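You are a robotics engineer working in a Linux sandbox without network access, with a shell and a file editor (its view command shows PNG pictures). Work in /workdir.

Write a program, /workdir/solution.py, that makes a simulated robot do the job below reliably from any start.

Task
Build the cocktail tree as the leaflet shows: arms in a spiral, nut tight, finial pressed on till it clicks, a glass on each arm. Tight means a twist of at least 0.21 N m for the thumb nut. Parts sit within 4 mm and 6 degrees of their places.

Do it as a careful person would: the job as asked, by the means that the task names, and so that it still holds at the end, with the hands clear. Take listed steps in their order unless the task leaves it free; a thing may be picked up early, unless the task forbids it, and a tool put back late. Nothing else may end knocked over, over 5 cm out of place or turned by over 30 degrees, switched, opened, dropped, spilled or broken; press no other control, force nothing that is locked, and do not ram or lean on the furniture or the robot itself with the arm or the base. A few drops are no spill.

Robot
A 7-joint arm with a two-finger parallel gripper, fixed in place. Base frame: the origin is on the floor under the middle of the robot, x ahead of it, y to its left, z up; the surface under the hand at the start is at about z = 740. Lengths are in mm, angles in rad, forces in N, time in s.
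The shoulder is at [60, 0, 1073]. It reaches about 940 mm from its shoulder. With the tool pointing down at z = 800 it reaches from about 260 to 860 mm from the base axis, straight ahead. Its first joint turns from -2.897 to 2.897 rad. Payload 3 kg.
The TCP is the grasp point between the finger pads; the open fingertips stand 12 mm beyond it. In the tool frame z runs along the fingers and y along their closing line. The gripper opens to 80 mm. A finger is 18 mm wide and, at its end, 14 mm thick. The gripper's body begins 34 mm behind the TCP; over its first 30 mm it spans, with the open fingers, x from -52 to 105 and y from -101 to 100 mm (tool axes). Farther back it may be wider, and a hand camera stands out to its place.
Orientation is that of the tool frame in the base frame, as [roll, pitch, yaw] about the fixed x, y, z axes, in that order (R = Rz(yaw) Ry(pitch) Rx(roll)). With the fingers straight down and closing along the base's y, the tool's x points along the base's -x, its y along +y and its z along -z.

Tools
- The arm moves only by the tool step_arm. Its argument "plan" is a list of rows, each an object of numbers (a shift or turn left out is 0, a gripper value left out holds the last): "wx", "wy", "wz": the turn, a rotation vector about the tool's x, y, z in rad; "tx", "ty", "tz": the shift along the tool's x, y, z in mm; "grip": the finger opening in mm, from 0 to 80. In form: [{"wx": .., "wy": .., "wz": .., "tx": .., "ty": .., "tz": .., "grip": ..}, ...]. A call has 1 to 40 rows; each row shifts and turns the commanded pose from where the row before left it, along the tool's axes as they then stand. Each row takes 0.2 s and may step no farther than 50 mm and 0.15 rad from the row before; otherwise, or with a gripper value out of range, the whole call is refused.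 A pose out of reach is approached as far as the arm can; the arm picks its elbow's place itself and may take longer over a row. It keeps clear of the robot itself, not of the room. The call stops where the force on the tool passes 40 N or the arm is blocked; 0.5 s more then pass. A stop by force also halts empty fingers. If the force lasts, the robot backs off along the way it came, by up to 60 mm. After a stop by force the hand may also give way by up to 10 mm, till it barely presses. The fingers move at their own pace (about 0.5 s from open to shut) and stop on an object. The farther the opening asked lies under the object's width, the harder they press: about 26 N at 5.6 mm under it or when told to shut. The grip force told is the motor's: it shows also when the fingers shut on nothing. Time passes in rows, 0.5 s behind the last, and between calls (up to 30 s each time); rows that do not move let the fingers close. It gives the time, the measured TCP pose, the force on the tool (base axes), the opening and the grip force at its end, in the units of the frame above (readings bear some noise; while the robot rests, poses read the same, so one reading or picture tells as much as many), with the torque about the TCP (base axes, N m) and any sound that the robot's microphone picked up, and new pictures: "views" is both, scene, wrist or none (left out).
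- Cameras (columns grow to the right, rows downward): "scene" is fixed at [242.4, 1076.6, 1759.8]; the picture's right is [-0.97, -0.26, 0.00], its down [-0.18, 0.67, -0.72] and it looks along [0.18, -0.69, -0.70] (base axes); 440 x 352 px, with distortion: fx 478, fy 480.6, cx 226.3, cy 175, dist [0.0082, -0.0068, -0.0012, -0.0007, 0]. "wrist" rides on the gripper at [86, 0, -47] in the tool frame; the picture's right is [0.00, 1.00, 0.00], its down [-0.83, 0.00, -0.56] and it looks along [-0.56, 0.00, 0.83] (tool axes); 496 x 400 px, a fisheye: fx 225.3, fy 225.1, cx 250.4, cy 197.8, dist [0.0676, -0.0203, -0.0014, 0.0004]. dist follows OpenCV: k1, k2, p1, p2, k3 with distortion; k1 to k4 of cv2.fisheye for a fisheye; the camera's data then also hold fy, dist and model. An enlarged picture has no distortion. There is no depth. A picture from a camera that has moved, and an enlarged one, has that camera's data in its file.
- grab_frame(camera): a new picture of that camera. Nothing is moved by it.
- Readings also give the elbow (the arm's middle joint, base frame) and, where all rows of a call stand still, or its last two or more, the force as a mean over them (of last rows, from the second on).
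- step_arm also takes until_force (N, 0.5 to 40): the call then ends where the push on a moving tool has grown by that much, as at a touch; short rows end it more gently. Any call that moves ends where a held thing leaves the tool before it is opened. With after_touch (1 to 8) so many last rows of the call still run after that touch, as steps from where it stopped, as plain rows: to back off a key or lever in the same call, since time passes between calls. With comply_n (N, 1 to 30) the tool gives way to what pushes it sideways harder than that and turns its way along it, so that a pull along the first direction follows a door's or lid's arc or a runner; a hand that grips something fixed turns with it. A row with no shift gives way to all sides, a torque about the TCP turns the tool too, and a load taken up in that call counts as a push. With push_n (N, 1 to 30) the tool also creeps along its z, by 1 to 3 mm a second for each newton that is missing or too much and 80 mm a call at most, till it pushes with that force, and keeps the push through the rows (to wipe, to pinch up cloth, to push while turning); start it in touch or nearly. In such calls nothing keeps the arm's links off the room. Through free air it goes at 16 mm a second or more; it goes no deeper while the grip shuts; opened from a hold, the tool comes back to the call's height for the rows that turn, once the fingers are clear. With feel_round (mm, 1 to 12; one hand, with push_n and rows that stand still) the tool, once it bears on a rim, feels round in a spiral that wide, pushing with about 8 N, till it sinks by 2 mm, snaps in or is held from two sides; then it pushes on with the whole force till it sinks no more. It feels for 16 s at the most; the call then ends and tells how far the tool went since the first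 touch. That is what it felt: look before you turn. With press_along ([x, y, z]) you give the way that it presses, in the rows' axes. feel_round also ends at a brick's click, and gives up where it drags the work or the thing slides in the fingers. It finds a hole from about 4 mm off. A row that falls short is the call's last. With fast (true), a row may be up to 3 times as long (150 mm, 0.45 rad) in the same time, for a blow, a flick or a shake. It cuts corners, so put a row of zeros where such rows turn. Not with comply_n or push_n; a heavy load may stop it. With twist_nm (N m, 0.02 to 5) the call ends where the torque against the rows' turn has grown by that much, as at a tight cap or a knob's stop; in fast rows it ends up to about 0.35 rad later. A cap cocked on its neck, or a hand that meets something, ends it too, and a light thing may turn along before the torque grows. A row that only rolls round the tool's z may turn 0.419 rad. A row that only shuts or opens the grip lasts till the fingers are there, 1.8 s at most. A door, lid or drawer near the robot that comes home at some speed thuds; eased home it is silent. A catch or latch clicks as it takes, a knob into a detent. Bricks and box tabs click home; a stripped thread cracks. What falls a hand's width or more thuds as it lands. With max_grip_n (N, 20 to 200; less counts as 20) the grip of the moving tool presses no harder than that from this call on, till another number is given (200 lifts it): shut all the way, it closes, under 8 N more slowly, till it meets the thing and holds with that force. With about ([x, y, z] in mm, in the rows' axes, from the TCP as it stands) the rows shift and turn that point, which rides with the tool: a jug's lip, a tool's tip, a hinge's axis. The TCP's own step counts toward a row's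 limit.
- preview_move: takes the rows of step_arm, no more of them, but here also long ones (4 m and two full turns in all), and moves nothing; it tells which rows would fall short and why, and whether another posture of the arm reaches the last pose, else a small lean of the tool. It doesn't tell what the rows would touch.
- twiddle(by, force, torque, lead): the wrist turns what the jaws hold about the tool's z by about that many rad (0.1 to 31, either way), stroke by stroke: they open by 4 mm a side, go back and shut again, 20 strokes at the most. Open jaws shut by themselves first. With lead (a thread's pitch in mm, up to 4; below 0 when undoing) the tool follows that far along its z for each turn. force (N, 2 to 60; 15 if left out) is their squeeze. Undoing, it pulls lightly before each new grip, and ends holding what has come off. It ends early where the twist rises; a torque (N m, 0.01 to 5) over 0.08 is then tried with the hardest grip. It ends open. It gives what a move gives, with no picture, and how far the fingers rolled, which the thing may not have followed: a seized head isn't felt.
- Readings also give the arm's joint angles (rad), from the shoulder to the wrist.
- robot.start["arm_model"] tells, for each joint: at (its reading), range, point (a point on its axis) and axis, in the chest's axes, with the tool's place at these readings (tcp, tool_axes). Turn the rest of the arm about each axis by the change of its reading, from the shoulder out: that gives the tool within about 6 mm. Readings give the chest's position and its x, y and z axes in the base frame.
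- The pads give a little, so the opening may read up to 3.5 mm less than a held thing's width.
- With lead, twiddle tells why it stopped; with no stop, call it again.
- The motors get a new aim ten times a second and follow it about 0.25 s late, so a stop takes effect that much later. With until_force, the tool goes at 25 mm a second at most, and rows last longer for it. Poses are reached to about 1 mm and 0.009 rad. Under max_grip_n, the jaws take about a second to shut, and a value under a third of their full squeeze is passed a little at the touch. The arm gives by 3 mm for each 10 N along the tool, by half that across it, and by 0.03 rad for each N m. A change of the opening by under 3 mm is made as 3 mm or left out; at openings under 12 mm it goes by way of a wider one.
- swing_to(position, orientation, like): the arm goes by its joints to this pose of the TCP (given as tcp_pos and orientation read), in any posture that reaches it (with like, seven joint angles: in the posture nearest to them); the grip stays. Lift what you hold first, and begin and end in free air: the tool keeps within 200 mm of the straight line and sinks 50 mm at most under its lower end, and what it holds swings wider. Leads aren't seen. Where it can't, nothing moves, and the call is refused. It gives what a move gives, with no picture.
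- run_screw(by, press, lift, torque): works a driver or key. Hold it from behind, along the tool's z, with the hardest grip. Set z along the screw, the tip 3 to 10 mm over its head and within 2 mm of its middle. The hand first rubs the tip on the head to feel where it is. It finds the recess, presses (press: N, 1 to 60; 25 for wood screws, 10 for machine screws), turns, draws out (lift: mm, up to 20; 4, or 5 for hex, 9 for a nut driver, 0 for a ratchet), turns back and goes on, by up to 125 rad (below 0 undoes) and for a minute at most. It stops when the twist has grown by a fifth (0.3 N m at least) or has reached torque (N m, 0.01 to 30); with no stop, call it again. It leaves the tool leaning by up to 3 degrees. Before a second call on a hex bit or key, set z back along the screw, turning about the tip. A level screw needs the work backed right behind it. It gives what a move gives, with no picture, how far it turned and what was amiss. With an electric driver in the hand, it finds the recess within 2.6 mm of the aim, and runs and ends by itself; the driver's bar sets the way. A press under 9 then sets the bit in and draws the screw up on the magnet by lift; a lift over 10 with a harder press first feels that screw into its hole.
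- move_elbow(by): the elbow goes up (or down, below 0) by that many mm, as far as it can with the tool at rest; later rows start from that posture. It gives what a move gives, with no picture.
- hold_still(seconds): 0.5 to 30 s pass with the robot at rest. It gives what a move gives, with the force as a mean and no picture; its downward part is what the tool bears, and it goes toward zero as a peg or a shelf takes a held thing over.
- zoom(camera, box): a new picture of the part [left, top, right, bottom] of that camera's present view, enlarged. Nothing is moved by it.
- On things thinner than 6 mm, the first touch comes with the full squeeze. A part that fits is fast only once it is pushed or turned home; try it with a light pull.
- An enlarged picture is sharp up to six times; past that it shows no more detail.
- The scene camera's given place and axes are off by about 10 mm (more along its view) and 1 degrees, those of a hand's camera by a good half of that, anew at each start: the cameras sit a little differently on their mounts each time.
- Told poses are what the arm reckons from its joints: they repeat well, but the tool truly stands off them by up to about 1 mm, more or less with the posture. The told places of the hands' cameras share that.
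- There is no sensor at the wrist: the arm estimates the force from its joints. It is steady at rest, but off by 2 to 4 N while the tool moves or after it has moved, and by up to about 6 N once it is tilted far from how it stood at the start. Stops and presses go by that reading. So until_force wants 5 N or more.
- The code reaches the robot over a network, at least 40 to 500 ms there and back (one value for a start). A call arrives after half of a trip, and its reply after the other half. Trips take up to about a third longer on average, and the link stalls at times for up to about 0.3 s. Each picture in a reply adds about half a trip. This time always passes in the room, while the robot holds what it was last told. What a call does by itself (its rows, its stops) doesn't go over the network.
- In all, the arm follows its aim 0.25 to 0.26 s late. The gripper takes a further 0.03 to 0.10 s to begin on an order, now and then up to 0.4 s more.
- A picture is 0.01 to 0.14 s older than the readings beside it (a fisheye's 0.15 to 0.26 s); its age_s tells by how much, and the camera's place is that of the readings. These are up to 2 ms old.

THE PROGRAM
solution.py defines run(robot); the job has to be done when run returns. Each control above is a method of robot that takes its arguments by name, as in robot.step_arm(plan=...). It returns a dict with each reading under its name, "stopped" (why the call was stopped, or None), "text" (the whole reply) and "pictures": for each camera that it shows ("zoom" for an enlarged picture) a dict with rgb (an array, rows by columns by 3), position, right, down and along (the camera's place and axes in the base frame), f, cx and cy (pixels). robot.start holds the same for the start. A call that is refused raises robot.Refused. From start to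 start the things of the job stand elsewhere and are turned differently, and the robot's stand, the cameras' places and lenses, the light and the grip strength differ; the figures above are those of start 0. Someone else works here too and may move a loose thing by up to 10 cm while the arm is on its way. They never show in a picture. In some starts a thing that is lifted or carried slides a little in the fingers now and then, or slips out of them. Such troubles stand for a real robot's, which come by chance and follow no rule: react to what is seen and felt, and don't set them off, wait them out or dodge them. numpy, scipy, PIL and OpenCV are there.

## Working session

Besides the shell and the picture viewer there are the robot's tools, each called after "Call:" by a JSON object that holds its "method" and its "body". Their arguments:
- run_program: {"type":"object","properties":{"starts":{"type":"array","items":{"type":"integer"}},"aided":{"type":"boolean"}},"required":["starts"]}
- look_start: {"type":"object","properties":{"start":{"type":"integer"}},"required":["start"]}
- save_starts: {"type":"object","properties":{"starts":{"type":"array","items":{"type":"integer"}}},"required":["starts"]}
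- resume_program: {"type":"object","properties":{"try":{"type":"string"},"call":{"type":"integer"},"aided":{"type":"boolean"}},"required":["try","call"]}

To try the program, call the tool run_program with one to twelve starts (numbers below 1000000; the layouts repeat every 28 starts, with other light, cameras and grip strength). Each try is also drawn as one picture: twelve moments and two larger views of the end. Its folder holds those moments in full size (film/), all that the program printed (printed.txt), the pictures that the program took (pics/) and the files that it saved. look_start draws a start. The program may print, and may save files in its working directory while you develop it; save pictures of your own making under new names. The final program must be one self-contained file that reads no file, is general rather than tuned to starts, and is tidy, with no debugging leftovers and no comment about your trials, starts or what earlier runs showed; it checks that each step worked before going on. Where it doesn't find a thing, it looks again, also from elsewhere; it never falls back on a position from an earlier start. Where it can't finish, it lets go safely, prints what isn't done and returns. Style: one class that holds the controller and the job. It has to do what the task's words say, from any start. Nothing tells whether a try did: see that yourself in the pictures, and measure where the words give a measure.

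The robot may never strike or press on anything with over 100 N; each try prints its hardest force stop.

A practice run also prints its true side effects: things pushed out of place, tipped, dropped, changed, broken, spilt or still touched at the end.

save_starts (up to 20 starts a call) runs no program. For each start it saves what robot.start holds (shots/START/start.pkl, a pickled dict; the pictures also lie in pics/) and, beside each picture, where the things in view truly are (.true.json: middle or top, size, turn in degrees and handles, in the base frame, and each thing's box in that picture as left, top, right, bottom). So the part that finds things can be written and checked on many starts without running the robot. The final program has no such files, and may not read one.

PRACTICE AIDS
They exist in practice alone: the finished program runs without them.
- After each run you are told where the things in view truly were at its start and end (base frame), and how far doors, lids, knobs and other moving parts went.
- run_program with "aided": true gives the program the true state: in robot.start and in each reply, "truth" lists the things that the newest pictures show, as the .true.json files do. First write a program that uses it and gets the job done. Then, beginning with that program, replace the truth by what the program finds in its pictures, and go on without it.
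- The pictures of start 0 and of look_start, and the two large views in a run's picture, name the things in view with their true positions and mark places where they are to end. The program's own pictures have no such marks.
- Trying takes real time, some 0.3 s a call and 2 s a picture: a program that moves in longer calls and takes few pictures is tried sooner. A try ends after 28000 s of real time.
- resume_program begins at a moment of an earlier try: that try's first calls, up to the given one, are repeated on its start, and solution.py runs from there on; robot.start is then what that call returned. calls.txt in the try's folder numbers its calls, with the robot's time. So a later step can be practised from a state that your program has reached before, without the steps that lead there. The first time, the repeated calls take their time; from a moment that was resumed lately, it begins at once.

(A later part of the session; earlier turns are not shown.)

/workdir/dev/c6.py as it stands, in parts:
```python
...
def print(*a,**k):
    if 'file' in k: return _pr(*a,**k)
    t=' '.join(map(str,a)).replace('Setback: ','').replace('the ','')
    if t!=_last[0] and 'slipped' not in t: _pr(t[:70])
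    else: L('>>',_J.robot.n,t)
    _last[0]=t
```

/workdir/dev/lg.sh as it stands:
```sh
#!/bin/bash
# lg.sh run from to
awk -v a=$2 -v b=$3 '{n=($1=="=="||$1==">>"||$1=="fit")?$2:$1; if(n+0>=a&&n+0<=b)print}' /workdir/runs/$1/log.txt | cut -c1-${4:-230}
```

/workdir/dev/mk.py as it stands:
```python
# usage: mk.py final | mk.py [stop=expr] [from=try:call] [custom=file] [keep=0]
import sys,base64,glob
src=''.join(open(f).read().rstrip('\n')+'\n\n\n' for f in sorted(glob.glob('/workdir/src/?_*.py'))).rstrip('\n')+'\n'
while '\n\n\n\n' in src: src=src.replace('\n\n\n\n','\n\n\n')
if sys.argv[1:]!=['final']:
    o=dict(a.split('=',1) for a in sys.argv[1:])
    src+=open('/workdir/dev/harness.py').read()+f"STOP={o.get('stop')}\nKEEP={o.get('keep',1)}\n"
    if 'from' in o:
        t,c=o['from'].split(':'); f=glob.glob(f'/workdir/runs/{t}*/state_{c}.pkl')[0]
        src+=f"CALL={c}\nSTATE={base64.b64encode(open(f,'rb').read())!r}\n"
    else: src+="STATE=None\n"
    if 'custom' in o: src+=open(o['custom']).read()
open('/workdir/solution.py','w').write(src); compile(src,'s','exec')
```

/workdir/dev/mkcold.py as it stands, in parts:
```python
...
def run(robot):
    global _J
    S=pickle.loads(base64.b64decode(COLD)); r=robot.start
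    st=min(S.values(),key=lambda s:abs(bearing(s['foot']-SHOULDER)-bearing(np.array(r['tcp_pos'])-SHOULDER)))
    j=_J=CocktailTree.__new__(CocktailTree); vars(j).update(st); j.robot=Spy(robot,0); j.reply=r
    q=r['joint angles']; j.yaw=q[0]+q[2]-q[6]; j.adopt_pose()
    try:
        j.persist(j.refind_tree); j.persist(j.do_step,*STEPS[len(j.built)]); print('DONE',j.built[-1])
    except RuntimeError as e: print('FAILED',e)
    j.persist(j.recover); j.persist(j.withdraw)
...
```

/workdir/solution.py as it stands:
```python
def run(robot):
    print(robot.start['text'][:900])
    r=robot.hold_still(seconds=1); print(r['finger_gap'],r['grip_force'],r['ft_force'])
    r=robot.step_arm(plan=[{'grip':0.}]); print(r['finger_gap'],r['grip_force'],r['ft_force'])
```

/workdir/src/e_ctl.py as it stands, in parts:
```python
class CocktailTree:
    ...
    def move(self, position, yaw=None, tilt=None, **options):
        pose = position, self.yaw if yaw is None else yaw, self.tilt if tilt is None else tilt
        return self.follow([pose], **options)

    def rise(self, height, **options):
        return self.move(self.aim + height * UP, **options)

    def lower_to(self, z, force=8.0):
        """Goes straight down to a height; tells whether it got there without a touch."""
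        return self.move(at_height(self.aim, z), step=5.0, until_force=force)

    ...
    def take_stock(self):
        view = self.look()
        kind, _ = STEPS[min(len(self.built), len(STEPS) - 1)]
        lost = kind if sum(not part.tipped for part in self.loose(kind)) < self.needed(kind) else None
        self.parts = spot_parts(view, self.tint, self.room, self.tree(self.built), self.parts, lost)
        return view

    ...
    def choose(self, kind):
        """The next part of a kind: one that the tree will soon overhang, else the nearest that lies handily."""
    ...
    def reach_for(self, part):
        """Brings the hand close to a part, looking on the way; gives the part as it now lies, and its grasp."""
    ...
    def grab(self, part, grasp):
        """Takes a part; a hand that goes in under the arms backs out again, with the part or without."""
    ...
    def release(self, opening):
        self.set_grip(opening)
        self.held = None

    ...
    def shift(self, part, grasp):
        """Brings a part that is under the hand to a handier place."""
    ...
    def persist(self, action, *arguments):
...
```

View /workdir/v/m.png

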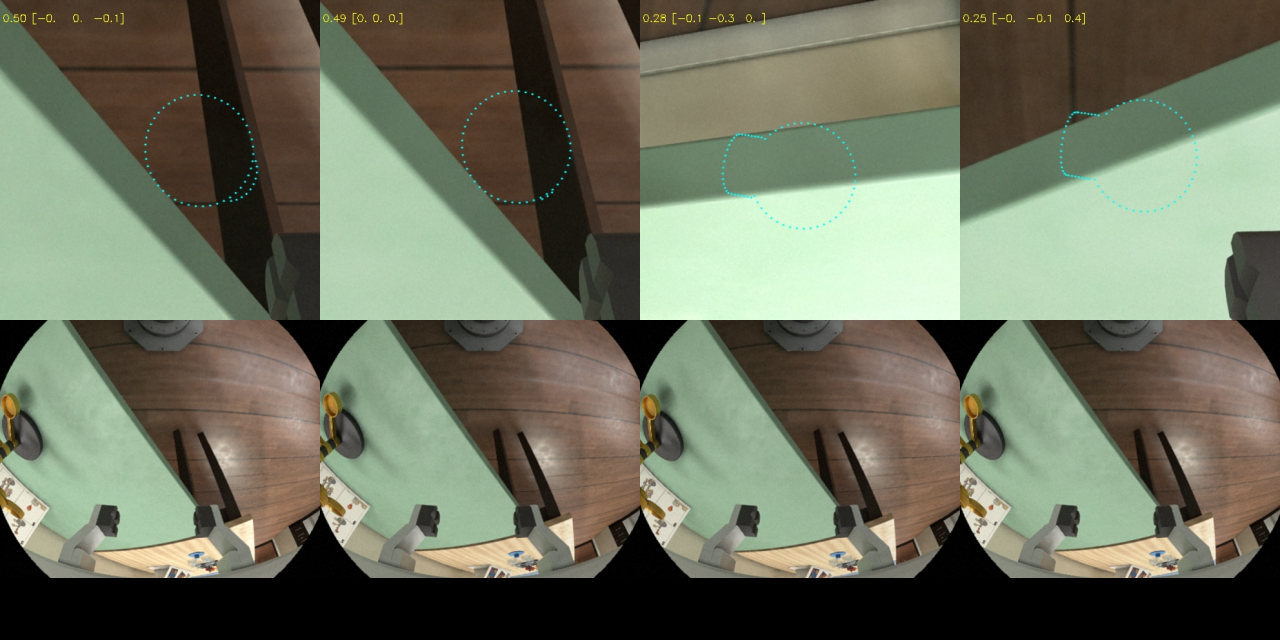

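```bash
cd /workdir; sed -n 326,440p runs/027_start20/calls.txt | awk '{printf "%s:%.0f%s ",$1,$2,substr($4,1,2)}'; echo; ls runs/027_start20/pics/*.json | wc -l; grep -c "zoom\|grab_frame" runs/027_start20/calls.txt; python3 - <<'E'
s=open('/workdir/dev/c8.py').read()
a=s.index("st=min(S.values()"); b=s.index("\n",a)
open('/workdir/dev/c8.py','w').write(s[:a]+"st=S[20]"+s[b:])
E
python3 dev/mk.py custom=dev/c8.py
```

```text
326:610zo 327:612st 328:615st 329:616st 330:678tw 331:738tw 332:773tw 333:774st 334:775st 335:777st 336:779st 337:780st 338:782st 339:784st 340:785st 341:787st 342:789st 343:790st 344:792st 345:794st 346:795st 347:795zo 348:800st 349:801gr 350:803st 351:804zo 352:806st 353:809st 354:810st 355:812st 356:818st 357:818st 358:819gr 359:821mo 360:827st 361:828gr 362:835st 363:836gr 364:844st 365:844gr 366:852st 367:852gr 368:857st 369:857gr 370:860st 371:860zo 372:868st 373:868zo 374:870st 375:873st 376:874st 377:876st 378:882st 379:885st 380:886st 381:888st 382:895st 383:895gr 384:899st 385:899zo 386:907st 387:907zo 388:915st 389:915zo 390:917st 391:920st 392:921st 393:922st 394:927st 395:928mo 396:929zo 397:930st 398:932mo 399:935st 400:937mo 401:940st 402:941st 403:942st 404:944mo 405:947st 406:951sw 407:954st 408:954gr 409:957st 410:957zo 411:960st 412:960zo 413:964st 414:964zo 415:968st 416:969st 417:972st 418:973st 419:974st 420:978st 421:979zo 422:980st 423:984st 424:986st 425:988st 426:990st 427:991st 428:992gr 429:995st 430:996zo 431:1002st 432:1003zo 433:1010st 434:1011zo 435:1013st 436:1016st 437:1017st 438:1018st 439:1022st 440:1023zo 
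200
198
```

```bash
cd /workdir; python3 - <<'E'
s=open('/workdir/dev/c8.py').read()
s=s.replace("j.persist(j.refind_tree); j.persist(j.do_step","j.persist(j.refind_tree); flip(j); j.persist(j.do_step")
s+='''
def flip(j):
    j.shift(*j.reach_for(j.choose('finial')))
    p=j.choose('finial'); keep=GRIPS['finial'].tilts; GRIPS['finial'].tilts=(0.36,)
    p,g=j.reach_for(p); GRIPS['finial'].tilts=keep; print('flip',g.tilt,g.spare)
    j.grab(p,g); pos=j.aim.copy(); j.rise(60); j.move(j.aim,None,-0.9); j.lower_to(TABLE+16.5,6.); j.release(54); j.rise(120); j.take_stock()
'''
open('/workdir/dev/c8.py','w').write(s)
E
python3 dev/mk.py custom=dev/c8.py
```

```text
(no output)
```

Call:
{"method": "resume_program", "body": {"try": "027_start20", "call": 362}}

```text
start 20: the program ran to its end; ended at 981 s after 64 calls; force stops 0; side effects: none; picture: runs/042_start20/film.png
truly, at the start (base frame, mm): tree arm middle [759.0, -57.0, 746.0], turned -84.0 degrees; banded shooter glass middle [194.0, -247.0, 768.0], turned 47.0 degrees; tree spacer middle [63.0, -293.0, 747.0], turned 15.0 degrees; tree arm middle [600.0, -65.0, 746.0], turned -50.0 degrees; banded shooter glass middle [133.0, -392.0, 768.0], turned -154.0 degrees; tree spacer middle [239.0, -315.0, 747.0], turned 107.0 degrees; tree arm middle [536.0, -111.0, 746.0], turned -54.0 degrees; banded shooter glass middle [46.0, -438.0, 768.0], turned 37.0 degrees; tree spacer middle [257.0, -239.0, 747.0], turned -97.0 degrees; tree arm middle [823.0, -284.0, 746.0], turned -68.0 degrees; banded shooter glass middle [211.0, -421.0, 768.0], turned 120.0 degrees; tree spacer middle [26.0, -553.0, 747.0], turned -132.0 degrees; tree arm middle [662.0, -219.0, 746.0], turned -58.0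 degrees; banded shooter glass middle [-54.0, -497.0, 768.0], turned -122.0 degrees; tree spacer middle [148.0, -524.0, 747.0], turned -130.0 degrees; tree arm middle [365.0, -159.0, 746.0], turned 172.0 degrees
truly, at the end (base frame, mm): tree arm middle [436.0, -303.0, 880.0], turned 28.0 degrees; banded shooter glass middle [194.0, -247.0, 768.0], turned 47.0 degrees; tree spacer middle [392.0, -327.0, 841.0], turned 73.0 degrees; tree arm middle [436.0, -353.0, 854.0], turned -31.0 degrees; banded shooter glass middle [133.0, -392.0, 768.0], turned -154.0 degrees; tree spacer middle [392.0, -326.0, 789.0], turned 170.0 degrees; tree arm middle [348.0, -352.0, 802.0], turned -151.0 degrees; banded shooter glass middle [46.0, -438.0, 768.0], turned 37.0 degrees; tree spacer middle [392.0, -327.0, 893.0], turned 157.0 degrees; tree arm middle [393.0, -276.0, 906.0], turned 89.0 degrees; banded shooter glass middle [211.0, -421.0, 768.0], turned 120.0 degrees; tree spacer middle [392.0, -326.0, 867.0], turned 130.0 degrees; tree arm middle [392.0, -377.0, 828.0], turned -91.0 degrees; banded shooter glass middle [-54.0, -497.0, 768.0], turned -122.0 degrees; tree spacer middle [392.0, -327.0, 815.0], turned 97.0 degrees; tree arm middle [348.0, -302.0, 776.0], turned 150.0 degrees
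31 flip 0.36 False
61 DONE ('finial', 5)
```

```bash
cd /workdir; dev/lg.sh 042_start20 40 61 125 | grep -v "close_in\|raise_elbow\|settle\| ball " | head -24; python3 - <<'E'
import cv2,glob,numpy as np
fs=[f for f in sorted(glob.glob('/workdir/runs/042_start20/fits/*_finial.jpg')) if int(f.split('/')[-1][:3])>38][:5]
ims=[]
for f in fs:
    im=cv2.imread(f); k=220/max(im.shape[:2]); im=cv2.resize(im,None,fx=k,fy=k,interpolation=cv2.INTER_AREA); ims.append(cv2.copyMakeBorder(im,0,220-im.shape[0],0,220-im.shape[1],0))
cv2.imwrite('v/m.png',np.hstack(ims))
E
```

```text
40 t936 rise<flip<_run_code p[158.0, -639.3, 877.3] F[3.8, -0.6, 0.5] Mz-0.19 g54.4 e115 q[-0.6 -1.  -1. ]  
== 41 do_step ('finial', 5) 55:47
42 t943 travel<reach_for<take p[148.7, -707.4, 915.1] F[1.7, -0.2, -2.3] Mz0.07 g54.4 e-42 q[ 0.3 -0.3 -3.1]  
44 t946 travel<reach_for<take p[149.0, -708.0, 820.7] F[0.1, 0.5, -0.5] Mz0.18 g54.4 e-44 q[ 0.3 -0.3 -3.1]  
   fit 45 finial locate_on_side share 0.95 at [ 135.47 -657.31  756.17] d[ 0.3   0.12 -0.05] w[ 1.  -0.1 -0. ]
46 t951 travel<reach_for<take p[135.6, -657.4, 821.2] F[1.6, -1.2, -1.4] Mz0.03 g54.4 e104 q[-0.5 -0.5 -1.4]  
   fit 47 finial locate_on_side share 0.95 at [ 136.45 -657.35  756.12] d[ 0.24  0.01 -0.03] w[3.3 0.7 0. ]
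   fit 47 finial locate_on_side share 0.95 at [ 136.43 -657.35  756.12] d[ 0.25 -0.03 -0.04] w[-10.9   0.9  -0. ]
51 t959 set_grip<pinch<grab p[136.7, -657.1, 756.8] F[2.8, -0.4, 1.9] Mz0.13 g30.2 e112 q[-0.5 -0.6 -1.3]  
52 t963 travel<fit_finial<_p p[393.8, -326.2, 983.0] F[1.1, -0.9, 0.0] Mz0.14 g30.2 e-8 q[ 0.1  0.9 -2.1]  
   fit 53 finial look_in_hand share 0.89 at [ 393.85 -326.42  982.28] d[ 0.82  0.22 -0.11] w[-0.   2.1  0. ]
57 t970 lower_to<sink<fit_finial p[393.7, -327.0, 956.6] F[0.5, -0.5, 2.0] Mz0.23 g30.2 e-10 q[ 0.1  0.9 -2.1] stopped in row
58 t972 lower_to<sink<fit_finial p[392.8, -327.3, 953.7] F[-3.5, 1.1, -2.6] Mz0.1 g30.4 e-10 q[ 0.1  0.9 -2.1] stopped in row
59 t973 set_grip<release<let_go p[392.7, -327.3, 953.7] F[0.9, 1.3, -2.1] Mz0.09 g54.4 e-10 q[ 0.1  0.9 -2.1]  
60 t974 rise<let_go<fit_finial p[394.3, -325.9, 1015.0] F[0.3, -0.4, -0.8] Mz0.29 g54.4 e-3 q[ 0.1  0.8 -2. ]  
   fit 61 finial find_on_tree share 0.93 at [ 392.89 -326.93  953.92] d[-0.23  0.81  0.02] w[-0.  0.  0.]
>> 61 DONE ('finial', 5)
== 61 recover () 56:34
```

View /workdir/v/m.png

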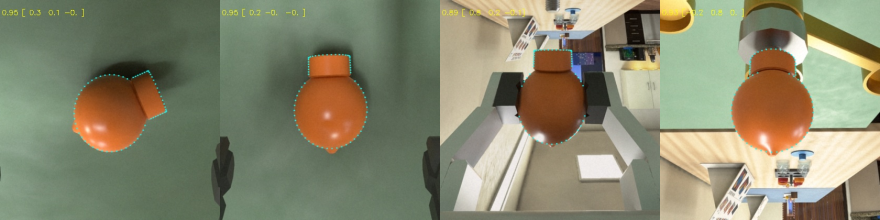

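```bash
cd /workdir; sed -i 's/j.move(j.aim,None,-0.9); j.lower_to(TABLE+16.5,6.); j.release(54)/j.move(j.aim,None,-0.99); j.lower_to(TABLE+15.,5.); j.hold=j.call("hold_still",seconds=1); j.release(36); j.release(54)/' dev/c8.py; python3 dev/mk.py custom=dev/c8.py
```

```text
(no output)
```

Call:
{"method": "resume_program", "body": {"try": "027_start20", "call": 362}}

```text
start 20: the program ran to its end; ended at 905 s after 29 calls; force stops 0; side effects: none; picture: runs/043_start20/film.png
truly, at the start (base frame, mm): tree arm middle [759.0, -57.0, 746.0], turned -84.0 degrees; banded shooter glass middle [194.0, -247.0, 768.0], turned 47.0 degrees; tree spacer middle [63.0, -293.0, 747.0], turned 15.0 degrees; tree arm middle [600.0, -65.0, 746.0], turned -50.0 degrees; banded shooter glass middle [133.0, -392.0, 768.0], turned -154.0 degrees; tree spacer middle [239.0, -315.0, 747.0], turned 107.0 degrees; tree arm middle [536.0, -111.0, 746.0], turned -54.0 degrees; banded shooter glass middle [46.0, -438.0, 768.0], turned 37.0 degrees; tree spacer middle [257.0, -239.0, 747.0], turned -97.0 degrees; tree arm middle [823.0, -284.0, 746.0], turned -68.0 degrees; banded shooter glass middle [211.0, -421.0, 768.0], turned 120.0 degrees; tree spacer middle [26.0, -553.0, 747.0], turned -132.0 degrees; tree arm middle [662.0, -219.0, 746.0], turned -58.0 degrees; banded shooter glass middle [-54.0, -497.0, 768.0], turned -122.0 degrees; tree spacer middle [148.0, -524.0, 747.0], turned -130.0 degrees; tree arm middle [365.0, -159.0, 746.0], turned 172.0 degrees
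truly, at the end (base frame, mm): tree arm middle [436.0, -303.0, 880.0], turned 28.0 degrees; banded shooter glass middle [194.0, -247.0, 768.0], turned 47.0 degrees; tree spacer middle [392.0, -327.0, 841.0], turned 73.0 degrees; tree arm middle [436.0, -353.0, 854.0], turned -31.0 degrees; banded shooter glass middle [133.0, -392.0, 768.0], turned -154.0 degrees; tree spacer middle [392.0, -326.0, 789.0], turned 170.0 degrees; tree arm middle [348.0, -352.0, 802.0], turned -151.0 degrees; banded shooter glass middle [46.0, -438.0, 768.0], turned 37.0 degrees; tree spacer middle [392.0, -327.0, 893.0], turned 157.0 degrees; tree arm middle [393.0, -276.0, 905.0], turned 89.0 degrees; banded shooter glass middle [211.0, -421.0, 768.0], turned 120.0 degrees; tree spacer middle [392.0, -326.0, 867.0], turned 130.0 degrees; tree arm middle [392.0, -377.0, 828.0], turned -91.0 degrees; banded shooter glass middle [-54.0, -497.0, 768.0], turned -122.0 degrees; tree spacer middle [392.0, -327.0, 815.0], turned 97.0 degrees; tree arm middle [348.0, -302.0, 776.0], turned 150.0 degrees
24 flip 0.36 False
26 FAILED the fingers met something on their way in
```

```bash
cd /workdir; dev/lg.sh 043_start20 40 91 125 | grep -v "close_in\|raise_elbow\|settle\| ball " | head -30; python3 - <<'E'
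import cv2,glob,numpy as np
fs=[f for f in sorted(glob.glob('/workdir/runs/043_start20/fits/*_finial.jpg')) if int(f.split('/')[-1][:3])>38][:6]
ims=[]
for f in fs:
    im=cv2.imread(f); k=200/max(im.shape[:2]); im=cv2.resize(im,None,fx=k,fy=k,interpolation=cv2.INTER_AREA); ims.append(cv2.copyMakeBorder(im,0,200-im.shape[0],0,200-im.shape[1],0))
cv2.imwrite('v/m.png',np.hstack(ims))
E
```

```text
Traceback (most recent call last):
  File "<stdin>", line 6, in <module>
ValueError: need at least one array to concatenate
```

View /workdir/v/m.png

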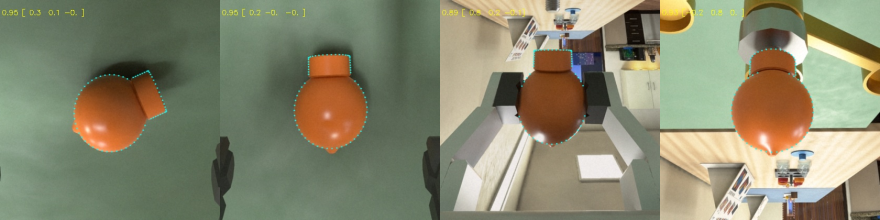

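```bash
cd /workdir && python3 dev/mk.py final && python3 dev/lint.py; wc solution.py; ls; ls runs 2>/dev/null | tail -5
```

```text
unused top ['run']
unused methods ['__init__', 'fit_arm', 'fit_spacer', 'fit_nut', 'fit_finial', 'fit_glass']
unused attrs set()
unused fields []
unused local fit_spacer {'_seat'}
undefined self set()
1784 lines
 1783 11054 91923 solution.py
dev
mont.py
pics
runs
shots
solution.py
src
start0
t.py
v
039_start20
040_start20
041_start20
042_start20
043_start20
```

```bash
cd /workdir && sed -n 1,520p solution.py
```

```text
"""Builds the cocktail tree with the hand camera as the only eye.

Lengths are in mm and angles in rad, in the base frame. A hand pose is a TCP
position, a yaw (the way the hand camera faces) and a tilt (above 0 the
fingers lean that way, below 0 they lean towards the camera).
"""
from itertools import product
from types import SimpleNamespace as Record

import cv2
import numpy as np
from scipy import ndimage
from scipy.optimize import least_squares
from scipy.spatial.transform import Rotation

PI = np.pi
UP = np.array([0.0, 0.0, 1.0])
LEVEL = np.eye(3)
ALL_ROUND = np.arange(24) * PI / 12
LENGTHWISE = ALL_ROUND[np.abs(np.sin(ALL_ROUND)) < 0.6]
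SHOULDER = np.array([60.0, 0.0, 1073.0])
UPPER_ARM, FOREARM, FOREARM_KINK, WRIST_BACK, WRIST_ASIDE = 326.6, 392.8, 0.212, 210.0, 88.0
TABLE = 740.0
LEAFLET_TOP, LEAFLET_LEAN = 275.0, 0.42
CAMERA_PLACE = np.array([85.8, 0.0, -47.05])
CAMERA_AXES = np.array([[0, 1, 0], [-0.82705, 0, -0.56213], [-0.56213, 0, 0.82705]]).T

# The kit. Heights on the tree are given above the table.
FOOT_RADIUS, FOOT_EDGE, COLLAR_TOP = 65.0, 12.0, 30.0
POLE_FLATS, HEX_TOP, STUD_FOOT, STUD_TOP, STUD_RADIUS = 12.0, 166.5, 171.0, 200.0, 4.0
ARM_HEIGHT, ARM_SPAN, BAR_HALF = 12.0, 90.0, 3.8
HUB_RADIUS, HUB_FLATS, CUP_RADIUS, CUP_BORE, CUP_FLOOR = 13.2, 12.5, 22.95, 20.9, 2.5
SPACER_HEIGHT, SPACER_RADIUS, SPACER_BORE = 14.0, 11.9, 7.5
NUT_HEIGHT, NUT_RADIUS, NUT_BORE, BOSS_HEIGHT, BOSS_RADIUS = 14.0, 15.2, 4.3, 4.0, 11.1
BALL_RADIUS, NECK_RADIUS, NECK_BORE, NECK_TOP, NECK_END = 15.9, 9.5, 4.3, 14.5, 22.3
GLASS_HEIGHT, GLASS_RADIUS, GLASS_BORE, GLASS_BASE = 56.0, 23.5, 20.5, 17.5
GLASS_BAND = ((22.85, 47.0), (23.5, 53.2))
TIERS, THREAD_PITCH, NUT_TIGHT, NUT_TORQUE, FINIAL_HOME = 6, 1.25, 0.21, 0.33, 213.9
BULK = {"arm": (CUP_RADIUS, ARM_HEIGHT), "spacer": (SPACER_RADIUS, SPACER_HEIGHT), "nut": (NUT_RADIUS, NUT_HEIGHT),
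        "finial": (24.0, 40.0), "glass": (GLASS_RADIUS, GLASS_HEIGHT)}
# Parts that lie, by kind and by the quarter turns that would right them: the angle from upright, the point of
# their axis by which they are taken, that point's height above the table, and the hand's yaws and tilts for it.
LYING = {("finial", 0): Record(tip=1.27, along=0.0, height=BALL_RADIUS),
         ("finial", 2): Record(tip=2.55, along=0.0, height=BALL_RADIUS, yaws=[PI], tilts=(-0.9, -0.8)),
         ("glass", 1): Record(tip=1.46, along=44.0, height=22.3, yaws=[PI], tilts=(-0.9,)),
         ("spacer", 1): Record(tip=PI / 2, along=7.0, height=SPACER_RADIUS, yaws=[PI], tilts=(-0.7, -0.55)),
         ("nut", 1): Record(tip=PI / 2, along=9.0, height=14.7, yaws=[PI], tilts=(-0.9, -0.75)),
         ("nut", 2): Record(tip=PI, along=9.0, height=5.0, yaws=ALL_ROUND[::2], tilts=(-0.9,))}
STEPS = ([(kind, tier) for tier in range(TIERS) for kind in ("arm", "spacer")][:-1]
         + [("nut", TIERS - 1), ("finial", TIERS - 1)] + [("glass", tier) for tier in range(TIERS)])

# How parts are held: the jaws' opening, the part's width, the TCP's height above the table,
# the yaws from the part's own direction and the tilts at which it is taken for the tree,
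# and the range of tilts at which the hand can set it on the tree.
GRIPS = {
    "arm": Record(opening=30, width=7.5, height=15.0, yaws=[PI], tilts=(0.175, 0.26), leans=(0.08, 0.55)),
    "spacer": Record(opening=45, width=23.0, height=13.5, yaws=ALL_ROUND,
                     tilts=(0.0, 0.15, -0.15, 0.3, -0.3, -0.45), leans=(-0.6, 0.55)),
    "nut": Record(opening=50, width=29.0, height=17.0, yaws=ALL_ROUND[::2],
                  tilts=(0.0, 0.15, -0.15, 0.3, -0.3), leans=(-0.4, 0.4)),
    "finial": Record(opening=54, width=31.0, height=BALL_RADIUS, yaws=[PI],
                     tilts=(-0.6, -0.45, -0.75), leans=(0.2, 1.0)),
    "glass": Record(opening=68, width=45.5, height=46.0, yaws=ALL_ROUND, tilts=(0.38, 0.5, 0.22), leans=(0.0, 0.75))}
SPARE_TILTS = (0.0, 0.15, -0.15, 0.3, -0.3, 0.38, -0.5, -0.65, -0.8, -0.9)
ARM_GRIP, HUB_GRIP, EMPTY_GAP, ATTEMPTS = 56.0, 26.0, 3.5, 14
FOLDED, STRETCHED, LEAST_CLEARANCE, BY_THE_TREE = 287.0, 706.0, 6.0, 170.0

# Seeing: the least score of a spotted part, the least share of a found outline, and the
# places (along, across, facing) about the foot from which the table is looked over.
LEAST_SCORE, WOOD_WARMTH = 0.35, 0.29
LEAST_SHARE = {"arm": 0.55, "spacer": 0.5, "nut": 0.66, "finial": 0.68, "glass": 0.56}
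LOOKOUTS = ((-40, 130, 1.57), (-40, -130, -1.57), (60, 400, 1.57), (60, -400, -1.57), (230, 330, 0.6),
            (200, -330, -0.6), (-150, 330, 0.0), (-150, -330, 0.0), (-130, 0, 0.0), (100, 0, 3.0))


# ---------------------------------------------------------------- geometry

def heading(angle):
    """The level unit vector at an angle, or an array of them."""
    return np.stack([np.cos(angle), np.sin(angle), np.zeros_like(angle, float)], axis=-1)


def bearing(vector):
    return np.arctan2(vector[1], vector[0])


def unit(vector):
    return vector / np.linalg.norm(vector)


def wrap(angle, period=2 * PI):
    return (angle + period / 2) % period - period / 2


def at_height(point, z):
    return np.array([point[0], point[1], z], float)


def apart(a, b):
    """The level distance between points."""
    return np.linalg.norm(np.asarray(a)[..., :2] - np.asarray(b)[..., :2], axis=-1)


def turn(rotvec):
    return Rotation.from_rotvec(rotvec).as_matrix()


def workable(yaw, position):
    """The same yaw, within the turn that the wrist can make at a position."""
    middle = bearing(position - SHOULDER) + PI / 4
    return middle + wrap(yaw - middle)


def hand_axes(yaw, tilt):
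    return turn(yaw * UP) @ turn([0, -tilt, 0]) @ np.diag([-1.0, 1.0, -1.0])


def read_axes(reply):
    return Rotation.from_euler("xyz", reply["orientation"]).as_matrix()


# ------------------------------------------------------------------ camera

def picture_axes(picture):
    return Rotation.from_matrix(np.column_stack([picture[k] for k in ("right", "down", "along")])).as_matrix()


def fisheye_radius(angle, k):
    square = angle * angle
    return angle * (1 + square * (k[0] + square * (k[1] + square * (k[2] + square * k[3]))))


def project(view, points):
    """The pixels at which base-frame points show."""
    local = (points - view.eye) @ view.axes
    if view.dist is None:
        scale = 1 / np.maximum(local[..., 2], 1e-3)
    else:
        off = np.maximum(np.hypot(local[..., 0], local[..., 1]), 1e-9)
        scale = fisheye_radius(np.minimum(np.arctan2(off, local[..., 2]), 1.5), view.dist) / off
    return local[..., :2] * scale[..., None] * view.focus + view.centre


def sample(image, pixels):
    """Image values at an array of pixels; NaN outside of the picture."""
    flat = pixels.reshape(-1, 2).astype(np.float32)
    count = len(flat)
    flat = np.concatenate([flat, np.zeros((-count % 1024, 2), np.float32)]).reshape(-1, 1024, 2)
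    values = cv2.remap(image, flat, None, cv2.INTER_LINEAR, borderMode=cv2.BORDER_CONSTANT, borderValue=[np.nan] * 4)
    return values.reshape(-1, *image.shape[2:])[:count].reshape(pixels.shape[:-1] + image.shape[2:])


def behind_hand(view, points, slack=3.0):
    """Which points the fingers or the hand's body hide from the camera."""
    eye = (view.eye - view.tcp) @ view.tool
    ray = (points - view.eye) @ view.tool
    ray = np.where(np.abs(ray) < 1e-6, 1e-6, ray)
    half = view.gap / 2
    boxes = [([-22, -101, -100], [22, 101, -34])]
    for side in (-1, 1):
        for inner, outer, back, tip in ((0, 14, -8, 12), (10, 27, -34, -8)):
            across = sorted((side * (half + inner), side * (half + outer)))
            boxes.append(([-9, across[0], back], [9, across[1], tip]))
    hidden = np.zeros(points.shape[:-1], bool)
    for low, high in boxes:
        a, b = (np.array(low) - slack - eye) / ray, (np.array(high) + slack - eye) / ray
        enter, leave = np.minimum(a, b).max(-1), np.maximum(a, b).min(-1)
        hidden |= (enter < leave) & (enter > 0) & (enter < 1)
    return hidden


def tints(rgb):
    """Redness and blueness against green, and brightness, all logarithmic."""
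    level = np.log(rgb + 6.0)
    return np.stack([level[..., 0] - level[..., 1], level[..., 2] - level[..., 1], level[..., 1]], axis=-1)


def table_tint(rgb):
    tint = tints(cv2.blur(rgb.astype(np.float32), (5, 5))).reshape(-1, 3)
    greenness = -np.maximum(tint[:, 0], tint[:, 1])
    return np.median(tint[greenness > 0.6 * np.percentile(greenness, 97)], axis=0)


# ---------------------------------------------------------------- outlines
# An outline gives the edges of a part that an eye sees, as rows of a point and
# the edge's direction there. All is in the part's frame: z up from its foot.

def ring(radius, z, x=0.0, count=48):
    angle = np.arange(count) * 2 * PI / count
    return np.hstack([radius * heading(angle) + [x, 0, z], heading(angle + PI / 2)])


def line(a, b, count):
    a, b = np.array(a, float), np.array(b, float)
    points = a + (b - a) * ((np.arange(count) + 0.5) / count)[:, None]
    return np.hstack([points, np.tile((b - a) / np.linalg.norm(b - a), (count, 1))])


def polygon(radius, z, sides, first, count):
    corners = radius * heading(first + np.arange(sides + 1) * 2 * PI / sides) + z * UP
    return np.vstack([line(a, b, count) for a, b in zip(corners, corners[1:])])


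def facing(edges, eye):
    """For the points of a ring or polygon, whether the wall there faces the eye."""
    return np.sum(np.cross(edges[:, 3:], UP) * (eye - edges[:, :3]), axis=1) > 0


def flanks(profile, eye, count, x=0.0):
    """The two side silhouettes of a turned shape, given as (radius, z) pairs."""
    eye = eye - [x, 0, 0]
    edges = [np.zeros((0, 6))]
    for (r0, z0), (r1, z1) in zip(profile, profile[1:]):
        cosine = (r0 + (r1 - r0) / (z1 - z0) * (eye[2] - z0)) / max(np.hypot(eye[0], eye[1]), 1e-6)
        if abs(cosine) < 0.95:
            for side in (-1, 1):
                out = heading(bearing(eye) + side * np.arccos(cosine))
                edges.append(line(r0 * out + [x, 0, z0], r1 * out + [x, 0, z1], count))
    return np.vstack(edges)


def drum(radius, height, eye, x=0.0, count=40):
    """The outer edges, a little rounded, of an upright cylinder."""
    top, bottom = ring(radius, height - 0.25, x, count), ring(radius, 0.25, x, count)
    return np.vstack([top[facing(top, eye) | (eye[2] > height)], bottom[facing(bottom, eye) | (eye[2] < 0)],
                      flanks([(radius, 0), (radius, height)], eye, 4, x)])


def foot_outline(eye):
    rim = ring(FOOT_RADIUS, FOOT_EDGE, count=90)
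    return rim[~facing(rim, eye)]


def stud_outline(eye, bare=22.0):
    shoulder = ring(STUD_RADIUS, STUD_TOP - 2.5, count=24)
    steep = eye[2] - STUD_TOP > 2.5 * np.hypot(eye[0], eye[1])
    return np.vstack([ring(STUD_RADIUS - 1, STUD_TOP, count=20), shoulder[~facing(shoulder, eye) & steep],
                      flanks([(STUD_RADIUS, STUD_TOP - bare), (STUD_RADIUS, STUD_TOP - 2.5)], eye, 12)])


def pole_outline(eye):
    """The stud and, about it, the top of the pole's hexagon."""
    edges = polygon(POLE_FLATS / np.sqrt(3), HEX_TOP, 6, PI / 6, 8)
    stud = np.linspace(STUD_FOOT, STUD_TOP - 2.5, 15)[:, None, None] * UP
    sight = eye - edges[:, :3]
    crossing = edges[:, :3] + sight * ((stud[..., 2] - HEX_TOP) / sight[:, 2])[..., None]
    return np.vstack([stud_outline(eye), edges[(apart(crossing, stud) > STUD_RADIUS + 0.15).all(0)]])


def arm_outline(eye):
    ends = np.vstack([drum(HUB_RADIUS, ARM_HEIGHT, eye, count=28), drum(CUP_RADIUS, ARM_HEIGHT, eye, ARM_SPAN, 52)])
    at_bar = (np.abs(ends[:, 1]) < BAR_HALF + 1) & (ends[:, 0] > 0) & (ends[:, 0] < ARM_SPAN)
    bar = [(-BAR_HALF, ARM_HEIGHT), (BAR_HALF, ARM_HEIGHT)] + [(np.sign(eye[1]) * BAR_HALF, 0)] * int(abs(eye[1]) > 20)
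    return np.vstack([ends[~at_bar], ring(CUP_BORE, ARM_HEIGHT - 0.25, ARM_SPAN, 36),
                      polygon(HUB_FLATS / np.sqrt(3), ARM_HEIGHT, 6, PI / 6, 4),
                      *[line((HUB_RADIUS + 1, y, z), (ARM_SPAN - CUP_RADIUS - 1, y, z), 10) for y, z in bar]])


def cup_outline(eye):
    return np.vstack([drum(CUP_RADIUS, ARM_HEIGHT, eye), ring(CUP_BORE, ARM_HEIGHT - 0.25)])


def spacer_outline(eye):
    bores = [ring(SPACER_BORE, SPACER_HEIGHT - 0.3, count=20)] * int(eye[2] > 2 * SPACER_HEIGHT)
    return np.vstack([drum(SPACER_RADIUS, SPACER_HEIGHT, eye), *bores])


def nut_outline(eye):
    """The boss under the nut shows only to an eye that is aside of the axis, and not far above."""
    top, bottom = (polygon(NUT_RADIUS, z, 12, PI / 12, 4) for z in (NUT_HEIGHT, BOSS_HEIGHT))
    rise = np.arctan2(eye[2] - NUT_HEIGHT / 2, np.hypot(eye[0], eye[1]))
    boss, root = ring(BOSS_RADIUS, 0.0, count=30), ring(BOSS_RADIUS, BOSS_HEIGHT, count=30)
    shoulders = [flanks([(radius, low), (radius, high)], eye, count) for radius, low, high, count in (
        (NUT_RADIUS - 0.2, BOSS_HEIGHT, NUT_HEIGHT, 8), (BOSS_RADIUS, 0, BOSS_HEIGHT, 3))]
    return np.vstack([top[facing(top, eye) | (rise > 0.1)], bottom[facing(bottom, eye) | (rise < -0.1)],
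                      *[ring(NUT_BORE, NUT_HEIGHT * (rise > 0), count=20)] * int(abs(rise) > 0.25),
                      boss[facing(boss, eye) & (-1.35 < rise < 0.6)], root[facing(root, eye) & (-1.35 < rise < -0.25)],
                      *shoulders * int(abs(rise) < 0.5)])


def glass_outline(eye):
    """The far side of a glass shows only to an eye that looks in at its mouth."""
    rim, base = ring(GLASS_RADIUS, GLASS_HEIGHT), ring(GLASS_BASE, 1.0, count=30)
    inside = eye[2] - GLASS_HEIGHT > 0.2 * np.hypot(eye[0], eye[1])
    near = facing(ring(*GLASS_BAND[0]), eye)
    far = ~facing(ring(GLASS_BASE, GLASS_BAND[0][1]), eye) & inside
    return np.vstack([rim[near | inside], ring(GLASS_BORE, GLASS_HEIGHT)[near & inside], base[facing(base, eye)],
                      *[ring(*edge)[near | far] for edge in GLASS_BAND],
                      flanks([(GLASS_BASE, 0), (GLASS_RADIUS, GLASS_HEIGHT)], eye, 10 if inside else 16)])


def ball_outline(eye):
    near = BALL_RADIUS / np.linalg.norm(eye)
    across = np.linalg.svd(eye[None])[2][1:]
    circle = ring(BALL_RADIUS * np.sqrt(1 - near ** 2), 0)
    return np.hstack([circle[:, :2] @ across + eye * near ** 2, circle[:, 3:5] @ across])


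def finial_outline(eye):
    """The finial's frame has its origin in the ball's middle, and the neck below it."""
    ball = ball_outline(eye)
    end = ring(NECK_RADIUS, -NECK_END, count=32)
    neck = np.vstack([end[facing(end, eye) | (eye[2] < -NECK_END)],
                      *[ring(NECK_BORE, -NECK_END, count=24)] * int(eye[2] < -2 * NECK_END),
                      flanks([(NECK_RADIUS, -NECK_END), (NECK_RADIUS, -NECK_TOP)], eye, 7)])
    sight = neck[:, :3] - eye
    length = np.linalg.norm(sight, axis=1)
    in_line = np.linalg.norm(np.cross(sight, eye), axis=1) < (BALL_RADIUS + 0.3) * length
    hidden = in_line & (length > np.linalg.norm(eye))
    return np.vstack([ball[ball[:, 2] > 2 - NECK_TOP], neck[~hidden]])


OUTLINES = {"arm": arm_outline, "spacer": spacer_outline, "nut": nut_outline,
            "finial": finial_outline, "glass": glass_outline}


# ------------------------------------------------------------ edge fitting

def posed(origin, axes, change):
    """A pose shifted along and turned about its own axes by six numbers, or by rows of six."""
    change = np.asarray(change, float)
    return origin + change[..., :3] @ axes.T, axes @ turn(change[..., 3:])


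def mounted(view, mount):
    """The view with the camera off its told place by the six numbers of mount."""
    eye, axes = posed(*view.told, mount)
    return Record(**{**vars(view), "eye": eye, "axes": axes})


def seen_edges(view, outline, origin, axes):
    edges = outline((view.eye - origin) @ axes)
    return edges[~behind_hand(view, origin + edges[:, :3] @ axes.T, 0.0)]


def edge_pixels(view, edges, origin, axes):
    """Pixels and normals in the picture of edges at a pose, or at a stack of poses."""
    axes = np.swapaxes(axes, -1, -2)
    points = origin[..., None, :] + edges[:, :3] @ axes
    pixels = project(view, points)
    along = project(view, points + 0.1 * edges[:, 3:] @ axes) - pixels
    along /= np.linalg.norm(along, axis=-1, keepdims=True) + 1e-9
    return pixels, along[..., ::-1] * [1, -1]


def pixels_per_mm(view, point):
    return np.linalg.norm(np.diff(project(view, np.array([point, point + view.axes[:, 0]])), axis=0))


def edge_scores(view, edges, origins, axes, blur):
    """How well the edges lie on contrast at each of many poses, from 0 to 1."""
    sigma = max(1.0, blur * pixels_per_mm(view, origins[0] + axes[0] @ edges[:, :3].mean(0)))
    tone = cv2.GaussianBlur(view.tone, (0, 0), sigma)
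    pixels, normals = edge_pixels(view, edges, origins, axes)
    steps = [sample(cv2.Sobel(tone, cv2.CV_32F, *order) * (sigma / 3), pixels) for order in ((1, 0), (0, 1))]
    across = np.linalg.norm(steps[0] * normals[..., :1] + steps[1] * normals[..., 1:], axis=-1)
    along = np.linalg.norm(steps[0] * normals[..., 1:] - steps[1] * normals[..., :1], axis=-1)
    return np.nan_to_num((across - along).clip(0) / (across + 0.8)).mean(-1)


def nearest_contrast(view, pixels, normals, reach):
    """Along each normal, the offset in pixels and the strength of the likeliest edge."""
    steps = np.arange(-np.ceil(reach) - 2, np.ceil(reach) + 3)
    tone = sample(view.tone, pixels[:, None] + steps[:, None] * normals[:, None])
    slope = np.nan_to_num(np.linalg.norm(tone[:, 2:] - tone[:, :-2], axis=-1))
    left, middle, right = slope[:, :-2], slope[:, 1:-1], slope[:, 2:]
    merit = np.sqrt(middle) * ((middle >= left) & (middle > right)) * np.exp(-0.5 * (steps[2:-2] / reach) ** 2)
    rows, best = np.arange(len(pixels)), merit.argmax(1)
    left, middle, right = left[rows, best], middle[rows, best], right[rows, best]
    shift = 0.5 * (right - left) / np.maximum(2 * middle - left - right, 1e-6)
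    return steps[2:-2][best] + shift.clip(-0.5, 0.5), middle * (merit[rows, best] > 0)


def fit_edges(scene, start, spread, reaches):
    """Fits numbers so that outlines lie on edges in pictures.

    scene(numbers) lists (view, outline, origin, axes). The numbers are expected within
    spread of 0, and edges are sought within each of the reaches in turn. Gives the
    numbers and, for each item of the scene, the share of its outline that was found.
    """
    numbers, spread = np.array(start, float), np.array(spread, float)
    for reach in reaches:
        items = scene(numbers)
        nudged = [scene(numbers + 1e-3 * row) for row in np.diag(spread)]
        slopes, misses, weights, scales = [], [], [], []
        for i, (view, outline, origin, axes) in enumerate(items):
            edges = seen_edges(view, outline, origin, axes)
            if len(edges) < 4:
                return numbers, np.zeros(len(items))
            scale = pixels_per_mm(view, origin + axes @ edges[:, :3].mean(0))
            pixels, normals = edge_pixels(view, edges, origin, axes)
            offset, strength = nearest_contrast(view, pixels, normals, max(reach * scale, 2.0))
            moved = [project(n[i][0], n[i][2] + edges[:, :3] @ n[i][3].T) - pixels for n in nudged]
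            slopes.append(np.column_stack([np.sum(m * normals, axis=1) for m in moved]) * 1e3 / scale)
            misses.append(offset / scale)
            weights.append(strength ** 2 / (strength ** 2 + 0.09))
            scales.append(np.full(len(edges), max(reach / 3, 0.6 / scale)))
        bounds = np.cumsum([len(m) for m in misses])[:-1]
        slopes, misses, weights, scales = map(np.concatenate, (slopes, misses, weights, scales))
        step = np.zeros(len(numbers))
        for width in (3, 2, 1, 1):
            weight = weights / (1 + ((misses - slopes @ step) / (width * scales)) ** 2) / (3 * scales) ** 2
            normal = slopes.T @ (slopes * weight[:, None]) + np.eye(len(numbers))
            step = np.linalg.solve(normal, slopes.T @ (weight * misses) - numbers / spread)
        numbers = numbers + step * spread
    found = weights * (np.abs(misses - slopes @ step) < 2 * scales)
    return numbers, np.array([part.mean() for part in np.split(found, bounds)])


def locate(views, outline, origin, axes, ranges, step=1.0, lever=25.0):
    """Finds a part near a pose: a grid search, then a fit.

    ranges tells how far the part may be shifted along and turned about its own axes; those
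    below a step are only fitted. Gives its origin, its axes and the share of edges found.
    """
    ranges = np.array(ranges, float)
    counts = np.floor(ranges / np.repeat([step, step / lever], 3)).astype(int)
    grid = np.stack(np.meshgrid(*[np.linspace(-r, r, 2 * n + 1) if n else [0.0]
                                  for r, n in zip(ranges, counts)], indexing="ij"), axis=-1).reshape(-1, 6)
    scores = np.zeros(len(grid))
    for view in views:
        edges = seen_edges(view, outline, origin, axes)
        if len(edges) < 4:
            return Record(origin=origin, axes=axes, share=0.0)
        scores += edge_scores(view, edges, *posed(origin, axes, grid), 0.5 * step)
    fits = []
    for _ in range(3):
        start = grid[scores.argmax()]
        change, shares = fit_edges(lambda c: [(v, outline, *posed(origin, axes, c)) for v in views], start,
                                   np.maximum(ranges, 1e-5), [1.2 * step, 0.8 * step, 0.6, 0.45, 0.45])
        fits.append((shares.mean(), change))
        scores[np.abs((grid - start) * np.repeat([1, lever], 3)).max(1) < 1.6 * step] = -1
        if scores.max() <= 0:
            break
    share, change = max(fits, key=lambda fit: fit[0])
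    origin, axes = posed(origin, axes, change)
    return Record(origin=origin, axes=axes, share=share)


def frame_of(part):
    """The origin and axes of a part's outline; one that lies has its foot towards its angle."""
    lying = LYING.get((part.kind, part.tipped))
    if lying is None:
        return part.place, turn(part.angle * UP)
    axes = turn(part.angle * UP) @ turn([0, -lying.tip, 0])
    return part.place + lying.height * UP - lying.along * axes[:, 2], axes


def locate_on_end(view, part, tipped):
    """Fits a part that stands upright or upside down near its known place."""
    spin, lever = {"arm": (0.12, 60), "nut": (0.27, 15)}.get(part.kind, (0, 25))
    origin, axes = frame_of(new_part(part.kind, part.place, part.angle, tipped=tipped))
    fit = locate([view], OUTLINES[part.kind], origin, axes, [10, 10, 0.5, 0, 0, spin], 1.6, lever)
    return Record(place=at_height(fit.origin, TABLE), angle=bearing(fit.axes[:, 0]), tipped=tipped, share=fit.share)


def locate_on_side(view, kind, tipped, place, slack):
    """Fits a part on its side, turned any way, within slack of a place."""
    step, along = max(1.0, slack / 7), LYING[kind, tipped].along
    origins = []
    for angle in ALL_ROUND:
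        origin, axes = frame_of(new_part(kind, place, angle, tipped=tipped))
        shifts = np.mgrid[-slack:slack + 0.1:step, -slack:slack + 0.1:step, :1].reshape(3, -1).T
        edges = seen_edges(view, OUTLINES[kind], origin, axes)
        if len(edges) >= 4:
            scores = edge_scores(view, edges, origin + shifts, np.tile(axes, (len(shifts), 1, 1)), 0.5 * step)
            origins.append((scores.max(), origin + shifts[scores.argmax()], axes))
    ranges = [0.4, step, step, 0.2, 0.04, 0]
    fits = [locate([view], OUTLINES[kind], origin, axes, ranges, 1.0, 18 + along)
            for _, origin, axes in sorted(origins, key=lambda item: -item[0])[:8]]
    fit = max(fits, key=lambda fit: fit.share, default=Record(origin=place, axes=LEVEL, share=0.0))
    return Record(place=at_height(fit.origin + along * fit.axes[:, 2], TABLE), angle=bearing(-fit.axes[:, 2]),
                  tipped=tipped, share=fit.share)


def locate_leaning(view, arm):
    """Fits an arm that leans with its cup or its hub on something as high as the tree's foot."""
    fits = [locate([view], arm_outline, arm.place + raised * UP, turn(arm.angle * UP) @ turn([0, pitch, 0]),
                   [10, 10, 1.9, 0.2, 0.06, 0.12], 2.0, 40) for raised, pitch in ((1.5, -0.14), (FOOT_EDGE + 2, 0.14))]
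    fit = max(fits, key=lambda fit: fit.share)
    return Record(place=at_height(fit.origin, TABLE), angle=bearing(fit.axes[:, 0]), tipped=0, share=fit.share - 0.08)


def locate_part(view, part):
    """Fits the outline of a loose part near its known place, whichever way up it is."""
    if part.kind == "finial":
        ball = locate([view], ball_outline, frame_of(part)[0], LEVEL, [12, 12, 0.5, 0, 0, 0], 1.5)
        fits = [locate_on_side(view, "finial", tipped, at_height(ball.origin, TABLE), 0.0) for tipped in (0, 2)]
        return max(fits, key=lambda fit: fit.share + 0.03 * fit.tipped)
    fits = [locate_on_end(view, part, tipped) for tipped in ((0, 2) if part.kind == "nut" else (0,))]
    if part.tipped or max(fit.share for fit in fits) <= 0.68:
        fits.append(locate_leaning(view, part) if part.kind == "arm"
                    else locate_on_side(view, part.kind, 1, part.place, BULK[part.kind][0]))
    return max(fits, key=lambda fit: fit.share + 0.05 * (fit.tipped == part.tipped and not vague(part)))


def fit_mount(views, foot):
    """The camera's offset on its mount and the foot's place, from pictures of the bare foot.

    Also gives how many of the pictures agree with both.
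    """
    sightings = []
    for view in views:
        rim = locate([view], foot_outline, foot, LEVEL, [28, 28, 16, 0, 0, 0], 4.0)
        if rim.share > 0.5:
            stud = locate([view], stud_outline, rim.origin, LEVEL, [5, 5, 3, 0, 0, 0])
            points = np.array([rim.origin + FOOT_EDGE * UP, stud.origin + STUD_TOP * UP])
            sightings.append((view, (points - view.eye) @ view.axes))

    def misses(numbers):
        place, rows = at_height(numbers[6:], TABLE), []
        for view, (rim, stud) in sightings:
            eye, axes = posed(*view.told, numbers[:6])
            to_stud = np.cross(axes @ stud, place + STUD_TOP * UP - eye) / np.linalg.norm(stud)
            rows.append(np.r_[eye + axes @ rim - place - FOOT_EDGE * UP, 1.5 * to_stud] / 0.7)
        return np.reshape(rows, (-1, 6))

    spread = np.repeat([10.0, 0.01], 3)
    numbers = least_squares(lambda n: np.r_[misses(n).ravel(), n[:6] / spread], np.r_[np.zeros(6), foot[:2]],
                            loss="soft_l1", x_scale=np.r_[spread, 10, 10]).x
```

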